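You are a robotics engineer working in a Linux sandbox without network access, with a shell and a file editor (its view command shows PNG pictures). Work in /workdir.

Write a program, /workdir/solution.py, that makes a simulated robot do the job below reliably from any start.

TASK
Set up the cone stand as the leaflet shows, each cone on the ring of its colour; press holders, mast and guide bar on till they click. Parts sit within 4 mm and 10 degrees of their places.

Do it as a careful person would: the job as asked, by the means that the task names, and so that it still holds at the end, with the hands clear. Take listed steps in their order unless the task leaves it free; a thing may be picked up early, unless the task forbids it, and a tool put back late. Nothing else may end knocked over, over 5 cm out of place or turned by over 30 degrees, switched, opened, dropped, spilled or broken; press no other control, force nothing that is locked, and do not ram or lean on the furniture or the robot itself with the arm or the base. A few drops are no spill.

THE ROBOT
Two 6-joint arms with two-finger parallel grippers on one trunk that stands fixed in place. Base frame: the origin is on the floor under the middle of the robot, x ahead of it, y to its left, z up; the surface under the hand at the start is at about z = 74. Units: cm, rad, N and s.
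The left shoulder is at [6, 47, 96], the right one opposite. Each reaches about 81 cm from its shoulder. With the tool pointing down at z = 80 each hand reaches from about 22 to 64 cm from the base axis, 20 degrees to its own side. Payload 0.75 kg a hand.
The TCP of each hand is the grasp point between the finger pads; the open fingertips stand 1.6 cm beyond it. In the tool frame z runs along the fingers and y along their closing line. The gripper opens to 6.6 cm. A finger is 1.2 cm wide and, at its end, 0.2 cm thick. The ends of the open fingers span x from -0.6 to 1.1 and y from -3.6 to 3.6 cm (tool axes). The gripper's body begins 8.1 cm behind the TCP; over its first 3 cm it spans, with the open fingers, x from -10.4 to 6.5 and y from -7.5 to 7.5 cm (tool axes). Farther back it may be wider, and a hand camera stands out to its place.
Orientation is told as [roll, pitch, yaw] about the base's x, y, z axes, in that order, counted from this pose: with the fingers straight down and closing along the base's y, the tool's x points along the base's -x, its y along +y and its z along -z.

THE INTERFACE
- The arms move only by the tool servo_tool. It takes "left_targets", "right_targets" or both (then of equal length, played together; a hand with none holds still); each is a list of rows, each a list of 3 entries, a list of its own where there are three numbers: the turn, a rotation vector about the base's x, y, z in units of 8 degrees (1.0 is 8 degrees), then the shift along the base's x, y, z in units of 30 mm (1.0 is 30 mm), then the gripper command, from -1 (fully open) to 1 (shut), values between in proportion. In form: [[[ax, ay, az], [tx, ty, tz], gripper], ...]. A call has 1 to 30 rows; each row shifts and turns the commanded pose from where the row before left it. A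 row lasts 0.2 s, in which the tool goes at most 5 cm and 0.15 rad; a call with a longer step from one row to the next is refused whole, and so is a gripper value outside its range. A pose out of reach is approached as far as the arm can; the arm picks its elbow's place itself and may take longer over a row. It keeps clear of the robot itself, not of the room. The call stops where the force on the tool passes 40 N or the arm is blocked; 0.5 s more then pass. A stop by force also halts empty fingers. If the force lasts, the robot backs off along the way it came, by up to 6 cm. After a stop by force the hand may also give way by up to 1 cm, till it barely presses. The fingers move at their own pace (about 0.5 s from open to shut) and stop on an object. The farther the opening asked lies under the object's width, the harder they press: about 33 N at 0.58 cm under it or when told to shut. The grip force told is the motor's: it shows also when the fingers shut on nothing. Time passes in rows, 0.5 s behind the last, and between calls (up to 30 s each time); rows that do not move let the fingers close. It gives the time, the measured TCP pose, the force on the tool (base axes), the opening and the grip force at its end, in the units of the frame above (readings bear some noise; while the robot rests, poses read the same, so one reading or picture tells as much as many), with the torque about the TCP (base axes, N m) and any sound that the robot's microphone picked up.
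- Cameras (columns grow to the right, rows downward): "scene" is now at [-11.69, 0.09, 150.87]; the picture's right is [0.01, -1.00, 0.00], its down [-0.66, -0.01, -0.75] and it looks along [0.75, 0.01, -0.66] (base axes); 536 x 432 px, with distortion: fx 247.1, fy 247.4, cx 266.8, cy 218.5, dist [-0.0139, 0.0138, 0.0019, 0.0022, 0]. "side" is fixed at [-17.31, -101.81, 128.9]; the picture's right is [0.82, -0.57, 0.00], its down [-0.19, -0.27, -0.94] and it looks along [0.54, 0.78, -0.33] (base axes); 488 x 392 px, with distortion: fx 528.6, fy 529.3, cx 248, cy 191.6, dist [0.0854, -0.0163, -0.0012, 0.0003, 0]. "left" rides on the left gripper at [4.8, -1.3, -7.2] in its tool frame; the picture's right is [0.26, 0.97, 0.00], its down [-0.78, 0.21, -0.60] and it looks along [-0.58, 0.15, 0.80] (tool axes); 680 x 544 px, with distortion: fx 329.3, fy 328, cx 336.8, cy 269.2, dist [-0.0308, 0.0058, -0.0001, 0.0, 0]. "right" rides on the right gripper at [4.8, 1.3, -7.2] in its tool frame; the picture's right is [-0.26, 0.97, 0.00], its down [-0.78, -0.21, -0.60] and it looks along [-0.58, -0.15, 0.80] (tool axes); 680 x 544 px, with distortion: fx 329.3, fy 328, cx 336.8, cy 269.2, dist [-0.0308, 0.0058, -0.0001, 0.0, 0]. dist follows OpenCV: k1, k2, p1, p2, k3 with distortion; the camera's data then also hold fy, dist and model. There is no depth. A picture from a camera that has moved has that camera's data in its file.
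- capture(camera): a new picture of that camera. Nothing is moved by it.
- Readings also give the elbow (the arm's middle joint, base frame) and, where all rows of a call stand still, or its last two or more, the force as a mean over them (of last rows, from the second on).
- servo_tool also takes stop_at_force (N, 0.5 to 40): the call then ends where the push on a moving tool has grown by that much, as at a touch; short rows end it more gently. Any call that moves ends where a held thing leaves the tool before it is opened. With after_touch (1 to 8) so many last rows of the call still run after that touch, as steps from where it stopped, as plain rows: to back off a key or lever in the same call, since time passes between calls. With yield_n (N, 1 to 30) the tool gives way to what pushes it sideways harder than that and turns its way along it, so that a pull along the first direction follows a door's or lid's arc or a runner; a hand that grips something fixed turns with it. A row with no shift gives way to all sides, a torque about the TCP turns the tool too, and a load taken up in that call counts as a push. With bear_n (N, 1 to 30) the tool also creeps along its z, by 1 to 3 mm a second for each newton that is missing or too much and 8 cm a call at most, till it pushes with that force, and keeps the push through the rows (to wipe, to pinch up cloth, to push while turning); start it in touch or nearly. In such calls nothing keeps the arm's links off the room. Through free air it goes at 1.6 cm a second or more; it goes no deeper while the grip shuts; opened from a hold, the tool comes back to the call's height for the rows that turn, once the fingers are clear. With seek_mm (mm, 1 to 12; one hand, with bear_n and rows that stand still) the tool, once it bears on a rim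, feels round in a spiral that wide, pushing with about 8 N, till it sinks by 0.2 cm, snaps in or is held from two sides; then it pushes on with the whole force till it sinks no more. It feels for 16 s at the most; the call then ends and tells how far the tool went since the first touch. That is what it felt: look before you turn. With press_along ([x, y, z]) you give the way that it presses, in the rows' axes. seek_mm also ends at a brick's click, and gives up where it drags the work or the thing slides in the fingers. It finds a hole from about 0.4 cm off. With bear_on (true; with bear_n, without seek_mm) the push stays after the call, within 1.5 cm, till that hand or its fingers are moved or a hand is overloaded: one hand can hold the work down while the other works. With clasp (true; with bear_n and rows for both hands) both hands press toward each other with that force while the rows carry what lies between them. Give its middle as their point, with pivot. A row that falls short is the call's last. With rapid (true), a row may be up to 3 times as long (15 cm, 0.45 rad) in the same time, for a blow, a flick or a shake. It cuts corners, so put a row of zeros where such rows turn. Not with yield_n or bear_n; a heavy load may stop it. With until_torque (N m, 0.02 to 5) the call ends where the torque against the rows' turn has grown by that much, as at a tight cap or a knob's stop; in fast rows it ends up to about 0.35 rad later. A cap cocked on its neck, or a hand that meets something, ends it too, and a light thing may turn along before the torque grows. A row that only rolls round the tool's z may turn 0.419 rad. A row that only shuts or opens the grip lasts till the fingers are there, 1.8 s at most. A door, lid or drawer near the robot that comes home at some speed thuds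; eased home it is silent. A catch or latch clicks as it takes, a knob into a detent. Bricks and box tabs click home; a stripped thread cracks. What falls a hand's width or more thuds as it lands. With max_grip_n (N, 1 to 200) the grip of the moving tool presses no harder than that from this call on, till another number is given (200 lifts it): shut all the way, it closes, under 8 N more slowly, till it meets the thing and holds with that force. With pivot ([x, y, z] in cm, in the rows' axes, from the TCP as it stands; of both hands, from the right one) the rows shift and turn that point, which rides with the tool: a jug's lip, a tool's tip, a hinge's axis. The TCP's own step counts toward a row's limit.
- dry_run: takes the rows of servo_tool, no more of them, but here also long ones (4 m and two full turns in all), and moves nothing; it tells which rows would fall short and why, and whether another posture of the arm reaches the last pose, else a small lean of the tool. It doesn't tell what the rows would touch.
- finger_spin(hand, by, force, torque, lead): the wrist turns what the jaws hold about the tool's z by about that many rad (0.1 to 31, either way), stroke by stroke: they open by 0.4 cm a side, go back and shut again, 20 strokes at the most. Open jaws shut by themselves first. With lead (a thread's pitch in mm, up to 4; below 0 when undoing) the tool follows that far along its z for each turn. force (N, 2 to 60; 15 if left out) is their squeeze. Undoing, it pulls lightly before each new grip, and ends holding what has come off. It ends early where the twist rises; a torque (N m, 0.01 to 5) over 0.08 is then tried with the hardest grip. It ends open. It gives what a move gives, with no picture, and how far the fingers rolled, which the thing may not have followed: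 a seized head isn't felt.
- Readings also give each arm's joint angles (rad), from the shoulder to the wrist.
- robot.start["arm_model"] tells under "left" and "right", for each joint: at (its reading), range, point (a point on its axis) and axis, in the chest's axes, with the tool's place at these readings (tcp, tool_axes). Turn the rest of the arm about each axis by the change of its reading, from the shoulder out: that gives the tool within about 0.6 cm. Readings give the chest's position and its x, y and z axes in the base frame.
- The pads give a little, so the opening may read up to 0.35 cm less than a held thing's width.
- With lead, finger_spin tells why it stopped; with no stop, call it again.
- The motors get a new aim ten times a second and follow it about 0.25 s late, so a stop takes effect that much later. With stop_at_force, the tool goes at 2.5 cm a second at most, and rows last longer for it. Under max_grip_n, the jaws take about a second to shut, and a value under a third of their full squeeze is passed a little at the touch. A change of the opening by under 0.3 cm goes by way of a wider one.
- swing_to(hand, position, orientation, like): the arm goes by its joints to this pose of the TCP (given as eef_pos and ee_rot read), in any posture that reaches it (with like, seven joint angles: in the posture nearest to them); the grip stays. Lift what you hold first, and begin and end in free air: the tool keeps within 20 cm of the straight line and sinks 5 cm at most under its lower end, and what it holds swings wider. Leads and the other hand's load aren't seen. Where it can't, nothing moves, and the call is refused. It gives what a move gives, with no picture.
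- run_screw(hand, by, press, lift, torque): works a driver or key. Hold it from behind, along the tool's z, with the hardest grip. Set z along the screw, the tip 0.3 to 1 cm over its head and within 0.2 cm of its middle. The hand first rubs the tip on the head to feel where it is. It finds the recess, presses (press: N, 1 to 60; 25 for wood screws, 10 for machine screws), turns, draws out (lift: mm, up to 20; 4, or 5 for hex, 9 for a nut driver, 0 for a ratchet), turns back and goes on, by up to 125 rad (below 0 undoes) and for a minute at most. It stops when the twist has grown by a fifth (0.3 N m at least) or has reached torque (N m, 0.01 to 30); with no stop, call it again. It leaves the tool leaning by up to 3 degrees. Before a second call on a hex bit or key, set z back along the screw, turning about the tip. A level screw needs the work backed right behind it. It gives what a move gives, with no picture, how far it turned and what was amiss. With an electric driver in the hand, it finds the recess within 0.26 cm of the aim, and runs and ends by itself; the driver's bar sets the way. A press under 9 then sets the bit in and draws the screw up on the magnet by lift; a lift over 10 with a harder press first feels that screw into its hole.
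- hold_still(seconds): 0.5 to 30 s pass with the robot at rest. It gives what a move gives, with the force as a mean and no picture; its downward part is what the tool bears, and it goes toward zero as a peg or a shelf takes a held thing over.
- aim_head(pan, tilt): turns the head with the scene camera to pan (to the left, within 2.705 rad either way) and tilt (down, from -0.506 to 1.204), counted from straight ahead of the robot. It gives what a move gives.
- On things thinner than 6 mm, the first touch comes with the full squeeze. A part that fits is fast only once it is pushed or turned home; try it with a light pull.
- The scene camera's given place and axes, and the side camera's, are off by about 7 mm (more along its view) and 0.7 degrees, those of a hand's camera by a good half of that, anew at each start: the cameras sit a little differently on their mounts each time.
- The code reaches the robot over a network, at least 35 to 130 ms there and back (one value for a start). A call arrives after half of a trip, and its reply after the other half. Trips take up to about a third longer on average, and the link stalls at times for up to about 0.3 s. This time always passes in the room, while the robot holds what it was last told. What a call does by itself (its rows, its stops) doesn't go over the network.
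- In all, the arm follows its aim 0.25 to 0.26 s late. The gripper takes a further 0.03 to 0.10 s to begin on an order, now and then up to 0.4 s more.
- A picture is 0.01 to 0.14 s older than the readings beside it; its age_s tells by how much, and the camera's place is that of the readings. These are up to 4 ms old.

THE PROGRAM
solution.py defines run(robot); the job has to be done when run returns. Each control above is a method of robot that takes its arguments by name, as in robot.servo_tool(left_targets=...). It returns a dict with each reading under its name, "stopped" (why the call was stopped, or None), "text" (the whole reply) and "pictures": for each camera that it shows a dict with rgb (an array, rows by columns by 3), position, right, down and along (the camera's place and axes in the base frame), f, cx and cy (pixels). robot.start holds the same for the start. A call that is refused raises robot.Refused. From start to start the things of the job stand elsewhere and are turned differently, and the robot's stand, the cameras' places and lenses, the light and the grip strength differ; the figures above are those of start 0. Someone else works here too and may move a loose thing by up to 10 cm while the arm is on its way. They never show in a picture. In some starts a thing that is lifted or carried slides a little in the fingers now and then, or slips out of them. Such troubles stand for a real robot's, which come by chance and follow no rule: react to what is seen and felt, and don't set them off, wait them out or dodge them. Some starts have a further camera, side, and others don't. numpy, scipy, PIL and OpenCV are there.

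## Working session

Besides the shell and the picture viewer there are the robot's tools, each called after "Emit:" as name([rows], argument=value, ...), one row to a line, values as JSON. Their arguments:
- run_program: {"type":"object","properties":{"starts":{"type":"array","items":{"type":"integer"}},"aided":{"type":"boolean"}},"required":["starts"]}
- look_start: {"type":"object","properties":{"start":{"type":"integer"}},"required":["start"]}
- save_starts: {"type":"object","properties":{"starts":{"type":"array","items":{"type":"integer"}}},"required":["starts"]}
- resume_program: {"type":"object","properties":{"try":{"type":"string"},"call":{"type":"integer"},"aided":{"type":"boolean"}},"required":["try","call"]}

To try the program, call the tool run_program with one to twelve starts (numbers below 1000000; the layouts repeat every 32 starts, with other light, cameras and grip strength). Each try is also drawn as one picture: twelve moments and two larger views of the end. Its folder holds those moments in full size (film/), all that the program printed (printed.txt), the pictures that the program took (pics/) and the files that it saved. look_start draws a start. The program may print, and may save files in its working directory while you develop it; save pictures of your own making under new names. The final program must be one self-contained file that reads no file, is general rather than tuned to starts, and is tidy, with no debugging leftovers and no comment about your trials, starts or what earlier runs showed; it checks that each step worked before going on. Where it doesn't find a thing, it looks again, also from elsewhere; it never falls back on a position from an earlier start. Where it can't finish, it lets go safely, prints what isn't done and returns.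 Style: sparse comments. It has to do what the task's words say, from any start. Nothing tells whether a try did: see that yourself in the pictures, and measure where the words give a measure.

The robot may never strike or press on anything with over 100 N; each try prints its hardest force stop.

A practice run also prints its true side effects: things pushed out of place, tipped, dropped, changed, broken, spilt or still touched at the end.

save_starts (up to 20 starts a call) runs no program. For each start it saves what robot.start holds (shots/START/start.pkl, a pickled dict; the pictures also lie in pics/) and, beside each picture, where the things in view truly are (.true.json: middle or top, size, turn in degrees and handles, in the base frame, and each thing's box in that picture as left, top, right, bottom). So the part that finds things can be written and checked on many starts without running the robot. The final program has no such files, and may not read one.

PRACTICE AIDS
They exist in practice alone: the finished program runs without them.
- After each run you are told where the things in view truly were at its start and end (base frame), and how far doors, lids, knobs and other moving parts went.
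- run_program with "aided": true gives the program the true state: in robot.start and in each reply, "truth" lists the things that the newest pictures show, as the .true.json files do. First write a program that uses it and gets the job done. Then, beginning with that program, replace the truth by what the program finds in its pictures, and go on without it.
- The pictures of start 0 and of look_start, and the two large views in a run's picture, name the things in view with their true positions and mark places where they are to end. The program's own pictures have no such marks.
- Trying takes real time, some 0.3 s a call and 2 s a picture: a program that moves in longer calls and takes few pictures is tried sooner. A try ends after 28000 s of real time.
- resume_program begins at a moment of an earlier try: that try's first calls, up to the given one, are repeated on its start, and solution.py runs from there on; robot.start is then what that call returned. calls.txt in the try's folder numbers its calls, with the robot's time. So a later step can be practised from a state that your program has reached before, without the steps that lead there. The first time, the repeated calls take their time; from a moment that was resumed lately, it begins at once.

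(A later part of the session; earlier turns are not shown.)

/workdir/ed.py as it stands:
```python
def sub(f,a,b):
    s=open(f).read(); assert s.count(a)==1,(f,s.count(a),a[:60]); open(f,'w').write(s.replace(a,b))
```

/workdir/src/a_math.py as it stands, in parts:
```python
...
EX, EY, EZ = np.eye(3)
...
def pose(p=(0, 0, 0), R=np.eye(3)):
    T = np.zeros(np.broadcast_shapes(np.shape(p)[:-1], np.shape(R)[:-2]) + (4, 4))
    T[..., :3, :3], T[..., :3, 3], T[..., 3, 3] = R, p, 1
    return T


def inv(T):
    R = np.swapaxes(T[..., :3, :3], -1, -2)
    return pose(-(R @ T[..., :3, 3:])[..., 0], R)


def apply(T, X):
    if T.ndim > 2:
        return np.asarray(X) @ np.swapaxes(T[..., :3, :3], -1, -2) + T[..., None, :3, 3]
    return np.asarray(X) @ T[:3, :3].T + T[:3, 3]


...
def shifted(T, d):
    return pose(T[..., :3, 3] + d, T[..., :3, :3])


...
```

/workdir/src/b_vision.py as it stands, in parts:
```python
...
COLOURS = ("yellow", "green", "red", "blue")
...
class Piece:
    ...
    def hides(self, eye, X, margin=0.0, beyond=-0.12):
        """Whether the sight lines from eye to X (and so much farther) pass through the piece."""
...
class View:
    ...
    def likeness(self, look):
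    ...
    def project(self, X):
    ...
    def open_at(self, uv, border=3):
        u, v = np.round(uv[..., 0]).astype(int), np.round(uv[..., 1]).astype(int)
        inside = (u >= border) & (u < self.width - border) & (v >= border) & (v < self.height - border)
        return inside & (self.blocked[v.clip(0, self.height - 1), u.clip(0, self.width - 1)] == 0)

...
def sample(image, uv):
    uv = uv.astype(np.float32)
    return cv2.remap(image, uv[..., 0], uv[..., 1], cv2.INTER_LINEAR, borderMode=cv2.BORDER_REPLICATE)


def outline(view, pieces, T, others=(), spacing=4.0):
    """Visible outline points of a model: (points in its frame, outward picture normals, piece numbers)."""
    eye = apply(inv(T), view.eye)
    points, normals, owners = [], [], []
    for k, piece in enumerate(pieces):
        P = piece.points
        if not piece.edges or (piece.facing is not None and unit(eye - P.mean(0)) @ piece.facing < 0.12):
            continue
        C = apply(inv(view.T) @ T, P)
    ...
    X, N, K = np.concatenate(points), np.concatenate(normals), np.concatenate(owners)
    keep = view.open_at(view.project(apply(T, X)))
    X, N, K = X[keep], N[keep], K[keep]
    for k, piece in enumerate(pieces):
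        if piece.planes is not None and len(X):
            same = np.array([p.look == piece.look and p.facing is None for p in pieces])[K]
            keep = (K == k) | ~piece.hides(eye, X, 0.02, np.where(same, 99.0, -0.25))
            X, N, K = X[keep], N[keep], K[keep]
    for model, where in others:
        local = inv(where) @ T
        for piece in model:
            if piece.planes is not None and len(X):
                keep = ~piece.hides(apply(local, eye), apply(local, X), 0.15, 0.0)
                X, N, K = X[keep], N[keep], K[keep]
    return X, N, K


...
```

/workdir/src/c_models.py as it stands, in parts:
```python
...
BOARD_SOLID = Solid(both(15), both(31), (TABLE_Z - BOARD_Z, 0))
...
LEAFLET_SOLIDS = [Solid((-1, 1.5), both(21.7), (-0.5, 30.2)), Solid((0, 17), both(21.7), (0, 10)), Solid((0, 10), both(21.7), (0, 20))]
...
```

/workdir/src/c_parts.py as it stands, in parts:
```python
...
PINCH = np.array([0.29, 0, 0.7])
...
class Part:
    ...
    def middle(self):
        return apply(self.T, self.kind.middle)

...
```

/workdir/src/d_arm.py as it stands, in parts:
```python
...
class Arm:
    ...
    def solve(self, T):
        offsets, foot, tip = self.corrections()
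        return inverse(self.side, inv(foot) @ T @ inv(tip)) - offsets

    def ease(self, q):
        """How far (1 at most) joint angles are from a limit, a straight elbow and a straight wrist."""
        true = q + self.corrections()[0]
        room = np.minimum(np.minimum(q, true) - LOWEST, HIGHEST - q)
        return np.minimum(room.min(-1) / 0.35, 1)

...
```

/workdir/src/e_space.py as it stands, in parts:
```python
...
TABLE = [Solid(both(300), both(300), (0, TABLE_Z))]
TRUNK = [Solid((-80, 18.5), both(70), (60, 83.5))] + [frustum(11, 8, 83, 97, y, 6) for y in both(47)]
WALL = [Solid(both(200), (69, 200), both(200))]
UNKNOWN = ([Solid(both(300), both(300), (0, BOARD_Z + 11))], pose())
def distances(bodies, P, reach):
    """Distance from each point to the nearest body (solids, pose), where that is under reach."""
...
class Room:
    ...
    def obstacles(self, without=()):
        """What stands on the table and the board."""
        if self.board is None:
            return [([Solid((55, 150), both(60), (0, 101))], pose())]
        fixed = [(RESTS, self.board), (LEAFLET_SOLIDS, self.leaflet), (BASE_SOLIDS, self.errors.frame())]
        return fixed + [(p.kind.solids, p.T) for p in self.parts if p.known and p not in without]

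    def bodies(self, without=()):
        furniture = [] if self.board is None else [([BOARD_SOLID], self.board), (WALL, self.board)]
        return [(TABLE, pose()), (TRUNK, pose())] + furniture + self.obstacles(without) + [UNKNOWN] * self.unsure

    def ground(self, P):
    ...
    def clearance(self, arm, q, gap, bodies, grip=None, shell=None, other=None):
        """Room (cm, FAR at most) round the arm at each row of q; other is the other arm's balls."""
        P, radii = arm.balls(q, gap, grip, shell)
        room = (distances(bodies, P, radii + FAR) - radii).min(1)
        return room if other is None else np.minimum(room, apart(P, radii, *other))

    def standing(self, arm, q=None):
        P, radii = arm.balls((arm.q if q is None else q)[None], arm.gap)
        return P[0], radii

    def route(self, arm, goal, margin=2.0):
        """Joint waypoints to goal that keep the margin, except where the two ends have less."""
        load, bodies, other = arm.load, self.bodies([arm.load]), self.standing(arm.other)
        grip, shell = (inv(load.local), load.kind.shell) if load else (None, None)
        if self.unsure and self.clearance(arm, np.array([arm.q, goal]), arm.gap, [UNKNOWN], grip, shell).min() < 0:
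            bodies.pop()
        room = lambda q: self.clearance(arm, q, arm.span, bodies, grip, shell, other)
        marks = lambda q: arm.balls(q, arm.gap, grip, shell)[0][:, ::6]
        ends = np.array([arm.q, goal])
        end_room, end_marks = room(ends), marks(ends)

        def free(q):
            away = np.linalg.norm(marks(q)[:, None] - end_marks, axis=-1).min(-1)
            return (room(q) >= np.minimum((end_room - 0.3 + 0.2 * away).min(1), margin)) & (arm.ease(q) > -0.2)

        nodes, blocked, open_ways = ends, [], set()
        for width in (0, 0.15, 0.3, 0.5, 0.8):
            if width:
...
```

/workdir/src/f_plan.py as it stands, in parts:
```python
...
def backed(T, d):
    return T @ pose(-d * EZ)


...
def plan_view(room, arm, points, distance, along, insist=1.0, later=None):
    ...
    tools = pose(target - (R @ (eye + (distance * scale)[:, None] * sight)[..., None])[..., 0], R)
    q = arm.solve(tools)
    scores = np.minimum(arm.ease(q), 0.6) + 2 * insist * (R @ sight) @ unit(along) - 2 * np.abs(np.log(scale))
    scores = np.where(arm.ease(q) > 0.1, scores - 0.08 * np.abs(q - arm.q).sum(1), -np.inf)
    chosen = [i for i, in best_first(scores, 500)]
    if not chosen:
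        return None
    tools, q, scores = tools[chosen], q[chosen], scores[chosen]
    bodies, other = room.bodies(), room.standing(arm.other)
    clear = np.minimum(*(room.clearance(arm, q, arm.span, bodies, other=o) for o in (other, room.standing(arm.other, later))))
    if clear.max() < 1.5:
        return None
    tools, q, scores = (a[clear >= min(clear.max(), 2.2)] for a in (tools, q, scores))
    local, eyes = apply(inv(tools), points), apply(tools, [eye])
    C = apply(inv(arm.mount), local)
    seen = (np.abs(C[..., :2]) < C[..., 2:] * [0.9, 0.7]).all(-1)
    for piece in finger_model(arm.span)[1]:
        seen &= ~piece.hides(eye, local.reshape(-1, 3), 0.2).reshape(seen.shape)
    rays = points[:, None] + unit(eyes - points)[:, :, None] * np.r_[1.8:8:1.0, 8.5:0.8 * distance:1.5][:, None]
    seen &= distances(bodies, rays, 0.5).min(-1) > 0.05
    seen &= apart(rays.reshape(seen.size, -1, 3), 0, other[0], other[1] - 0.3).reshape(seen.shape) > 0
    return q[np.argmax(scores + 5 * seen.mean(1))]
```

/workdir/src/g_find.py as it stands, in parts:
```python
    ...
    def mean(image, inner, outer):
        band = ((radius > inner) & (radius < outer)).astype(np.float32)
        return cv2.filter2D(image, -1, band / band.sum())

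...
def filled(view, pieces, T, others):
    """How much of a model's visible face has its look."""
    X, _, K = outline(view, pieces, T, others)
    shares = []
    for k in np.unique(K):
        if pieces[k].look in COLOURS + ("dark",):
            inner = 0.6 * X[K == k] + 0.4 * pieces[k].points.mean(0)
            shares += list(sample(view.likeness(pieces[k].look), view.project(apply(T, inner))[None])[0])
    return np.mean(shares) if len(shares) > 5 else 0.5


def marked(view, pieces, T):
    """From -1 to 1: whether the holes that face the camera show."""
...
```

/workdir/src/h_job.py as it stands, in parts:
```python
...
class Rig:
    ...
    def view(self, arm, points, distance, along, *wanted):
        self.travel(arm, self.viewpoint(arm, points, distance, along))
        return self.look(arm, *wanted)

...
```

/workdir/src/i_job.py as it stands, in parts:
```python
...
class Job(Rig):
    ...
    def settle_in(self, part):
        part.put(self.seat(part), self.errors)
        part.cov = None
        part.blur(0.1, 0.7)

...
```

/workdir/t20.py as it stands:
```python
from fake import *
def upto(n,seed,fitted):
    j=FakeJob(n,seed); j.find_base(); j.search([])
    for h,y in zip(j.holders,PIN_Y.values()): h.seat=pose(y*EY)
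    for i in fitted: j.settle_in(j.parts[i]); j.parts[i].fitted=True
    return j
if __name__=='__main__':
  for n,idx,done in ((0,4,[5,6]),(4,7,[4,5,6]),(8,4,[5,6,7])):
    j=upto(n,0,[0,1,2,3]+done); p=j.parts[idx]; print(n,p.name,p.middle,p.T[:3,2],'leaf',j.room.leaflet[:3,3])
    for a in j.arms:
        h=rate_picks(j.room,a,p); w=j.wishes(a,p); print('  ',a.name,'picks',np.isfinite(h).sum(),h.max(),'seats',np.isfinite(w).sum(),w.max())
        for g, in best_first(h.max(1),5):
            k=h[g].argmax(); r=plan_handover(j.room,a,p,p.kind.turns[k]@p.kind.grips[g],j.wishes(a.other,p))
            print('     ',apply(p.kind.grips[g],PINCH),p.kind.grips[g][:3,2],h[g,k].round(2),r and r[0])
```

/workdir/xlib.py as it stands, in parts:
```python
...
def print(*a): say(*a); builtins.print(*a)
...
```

View /workdir/v/a.png

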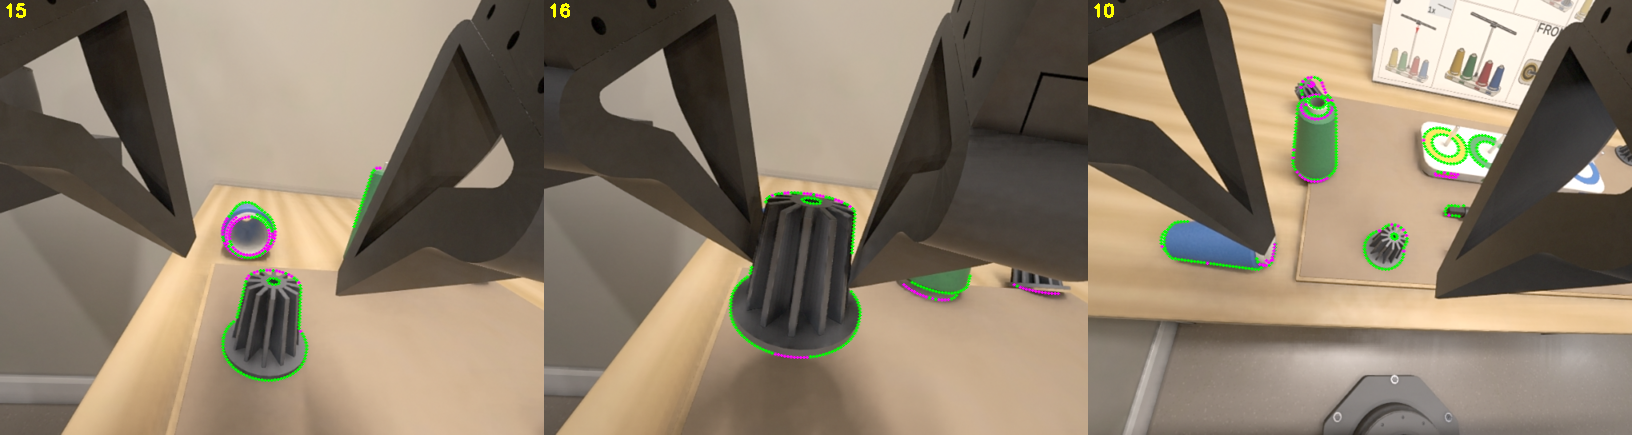

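```bash
cd /workdir; python3 - <<'E'
from ed import sub
sub('src/g_find.py','''    X, _, K = outline(view, pieces, T, others)
    shares = []
    for k in np.unique(K):
        if pieces[k].look in COLOURS + ("dark",):
            inner = 0.6 * X[K == k] + 0.4 * pieces[k].points.mean(0)
            shares += list(sample(view.likeness(pieces[k].look), view.project(apply(T, inner))[None])[0])
    return np.mean(shares) if len(shares) > 5 else 0.5
''','''    X, _, K = outline(view, pieces, T, others)
    shares = []
    for k in np.unique(K):
        look = pieces[k].look
        if look in COLOURS + ("dark",):
            inner = apply(T, 0.6 * X[K == k] + 0.4 * pieces[k].points.mean(0))
            inner = in_sight(view, inner, [([p for p in pieces if p.look != look], T), *others])
            shares += list(sample(view.likeness(look), view.project(inner)[None])[0]) if len(inner) else []
    return np.mean(shares) if len(shares) > 8 else 0.5
''')
sub('src/b_vision.py','''    for model, where in others:
        local = inv(where) @ T
        for piece in model:
            if piece.planes is not None and len(X):
                keep = ~piece.hides(apply(local, eye), apply(local, X), 0.15, 0.0)
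                X, N, K = X[keep], N[keep], K[keep]
    return X, N, K
''','''    keep = in_sight(view, apply(T, X), others)
    return X[keep], N[keep], K[keep]
''')
sub('src/b_vision.py','''def outline(view''','''def in_sight(view, X, others):
    """Which points show in the picture, past the other models (pieces, pose)."""
    keep = view.open_at(view.project(X))
    for pieces, T in others:
        eye, local = apply(inv(T), view.eye), apply(inv(T), X)
        for piece in pieces:
            if piece.planes is not None and keep.any():
                keep[keep] = ~piece.hides(eye, local[keep], 0.15, 0.0)
    return keep


def outline(view''')
sub('src/g_find.py',"inner = in_sight(view, inner, [([p for p in pieces if p.look != look], T), *others])","inner = inner[in_sight(view, inner, [([p for p in pieces if p.look != look], T), *others])]")
sub('src/e_space.py','''    def bodies(self, without=()):
        furniture = [] if self.board is None else [([BOARD_SOLID], self.board), (WALL, self.board)]
        return [(TABLE, pose()), (TRUNK, pose())] + furniture + self.obstacles(without) + [UNKNOWN] * self.unsure
''','''    def bodies(self, without=(), wary=False):
        """Everything solid; if wary, also the space in which a missing part may be."""
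        furniture = [] if self.board is None else [([BOARD_SOLID], self.board), (WALL, self.board)]
        return [(TABLE, pose()), (TRUNK, pose())] + furniture + self.obstacles(without) + [UNKNOWN] * (wary and self.unsure)
''')
sub('src/e_space.py','''        load, bodies, other = arm.load, self.bodies([arm.load]), self.standing(arm.other)
        grip, shell = (inv(load.local), load.kind.shell) if load else (None, None)
        if self.unsure and self.clearance(arm, np.array([arm.q, goal]), arm.gap, [UNKNOWN], grip, shell).min() < 0:
            bodies.pop()
''','''        load, other, ends = arm.load, self.standing(arm.other), np.array([arm.q, goal])
        grip, shell = (inv(load.local), load.kind.shell) if load else (None, None)
        bodies = self.bodies([load], self.clearance(arm, ends, arm.span, [UNKNOWN], grip, shell).min() > 0)
''')
sub('src/e_space.py',"        ends = np.array([arm.q, goal])\n        end_room","        end_room")
sub('src/f_plan.py',"    bodies, other = room.bodies(), room.standing(arm.other)\n    clear = np.minimum(*(room.clearance(arm, q, arm.span, bodies, other=o) for o in (other, room.standing(arm.other, later))))",
"    other = room.standing(arm.other)\n    clear = np.minimum(room.clearance(arm, q, arm.span, room.bodies(wary=later is None), other=other),\n                       room.clearance(arm, q, arm.span, [], other=room.standing(arm.other, later)))")
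sub('src/f_plan.py',"seen &= distances(bodies, rays, 0.5)","seen &= distances(room.bodies(), rays, 0.5)")
E
cat > t23.py <<'E'
from t20 import *
for n in (29,8,28,4):
    j=upto(n,0,[0,1,2,3]); p=max(j.cones,key=lambda c:c.middle[0]); a=j.arms[int(p.middle[1]<0)]; kind=p.kind
    for c in j.cones:
        if c is not p: j.settle_in(c)
    print(n,p.name,p.middle,p.T[:3,2],'leaf',j.room.leaflet[:3,3])
    tools=(p.T@kind.turns@kind.grips[:,None]); sh=tools.shape[:2]; tools=tools.reshape(-1,4,4)
    st=a.solve(np.array([tools,backed(tools,2.8),backed(tools,7),shifted(tools,4.5*EZ)])); e=a.ease(st).min(0); ok=np.flatnonzero(e>-.3)
    noleaf=[b for b in j.room.bodies() if b[0] is not LEAFLET_SOLIDS]
    c1=np.min([j.room.clearance(a,q[ok],6.6,noleaf) for q in st[:3]],0); c2=np.min([j.room.clearance(a,q[ok],6.6,[(LEAFLET_SOLIDS,j.room.leaflet)]) for q in st[:3]],0)
    for i in np.argsort(-np.minimum(np.minimum(c1,c2),e[ok]*3))[:7]:
        g,k=np.unravel_index(ok[i],sh); print('    z',apply(kind.grips[g],PINCH)[2].round(1),'slant',np.degrees(np.arccos(-kind.grips[g][2,2])).round(),'toolz',tools[ok[i]][:3,2],'ease',e[ok[i]].round(2),'clear',c1[i].round(2),'leaf',c2[i].round(2))
E
OMP_NUM_THREADS=1 python3 t23.py
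```

```text
29 the yellow cone [ 70.32 -21.7   76.34] [ 0.96 -0.26 -0.1 ] leaf [66.1  5.3 74. ]
    z 3.5 slant 140.0 toolz [ 0.76  0.13 -0.63] ease 0.17 clear -0.05 leaf 0.51
    z 3.5 slant 131.0 toolz [ 0.66  0.21 -0.72] ease 0.04 clear -0.07 leaf 0.55
    z 3.5 slant 131.0 toolz [ 0.66  0.21 -0.72] ease 0.06 clear -0.08 leaf 0.73
    z 3.5 slant 112.0 toolz [ 0.4   0.37 -0.84] ease 0.21 clear -0.09 leaf 0.99
    z 3.5 slant 122.0 toolz [ 0.54  0.29 -0.79] ease 0.43 clear -0.09 leaf 0.77
    z 3.5 slant 112.0 toolz [ 0.4   0.37 -0.84] ease 0.16 clear -0.09 leaf 1.17
    z 3.5 slant 122.0 toolz [ 0.54  0.29 -0.79] ease 0.41 clear -0.09 leaf 0.94
8 the yellow cone [ 69.93 -19.11  76.44] [ 0.68 -0.73 -0.1 ] leaf [70.5  8.5 74. ]
    z 3.5 slant 112.0 toolz [ 0.54  0.11 -0.84] ease 0.07 clear 0.01 leaf 0.2
    z 3.5 slant 112.0 toolz [ 0.54  0.11 -0.84] ease 0.07 clear 0.01 leaf 0.59
    z 3.5 slant 122.0 toolz [ 0.62 -0.04 -0.79] ease 0.02 clear 0.01 leaf 0.07
    z 3.5 slant 100.0 toolz [ 0.42  0.27 -0.87] ease -0.02 clear 0.04 leaf 0.81
    z 5.0 slant 112.0 toolz [ 0.54  0.11 -0.84] ease -0.01 clear -0.14 leaf 0.87
    z 5.0 slant 112.0 toolz [ 0.54  0.11 -0.84] ease -0.02 clear -0.15 leaf 1.09
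    z 5.0 slant 122.0 toolz [ 0.62 -0.04 -0.79] ease -0.05 clear -0.15 leaf 0.49
28 the yellow cone [ 70.   -16.31  76.44] [ 0.99  0.03 -0.1 ] leaf [67.1  9.1 74. ]
    z 3.5 slant 131.0 toolz [ 0.57  0.4  -0.72] ease 0.31 clear 0.02 leaf 0.23
    z 3.5 slant 122.0 toolz [ 0.44  0.44 -0.79] ease 0.08 clear 0.01 leaf 0.21
    z 3.5 slant 131.0 toolz [ 0.57  0.22 -0.79] ease 0.22 clear 0.65 leaf -0.09
    z 3.5 slant 131.0 toolz [ 0.57  0.22 -0.79] ease 0.18 clear 0.68 leaf -0.1
    z 3.5 slant 140.0 toolz [ 0.69  0.19 -0.7 ] ease 0.28 clear 0.63 leaf -0.13
    z 3.5 slant 140.0 toolz [ 0.69  0.19 -0.7 ] ease 0.26 clear 0.51 leaf -0.14
    z 5.0 slant 131.0 toolz [ 0.57  0.4  -0.72] ease 0.12 clear -0.14 leaf 0.1
4 the blue cone [71.91 22.44 76.44] [ 0.98  0.16 -0.1 ] leaf [67.5 -5.6 74. ]
    z 3.5 slant 131.0 toolz [ 0.6  -0.1  -0.79] ease 0.23 clear 0.68 leaf 1.32
    z 3.5 slant 131.0 toolz [ 0.6  -0.1  -0.79] ease 0.26 clear 0.65 leaf 1.3
    z 3.5 slant 140.0 toolz [ 0.71 -0.06 -0.7 ] ease 0.34 clear 0.63 leaf 1.23
    z 5.0 slant 140.0 toolz [ 0.71 -0.06 -0.7 ] ease 0.18 clear 0.65 leaf 0.92
    z 3.5 slant 140.0 toolz [ 0.71 -0.06 -0.7 ] ease 0.34 clear 0.51 leaf 1.17
    z 3.5 slant 140.0 toolz [ 0.69  0.11 -0.72] ease 0.13 clear 0.55 leaf 0.46
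    z 5.0 slant 140.0 toolz [ 0.71 -0.06 -0.7 ] ease 0.19 clear 0.36 leaf 0.88
```

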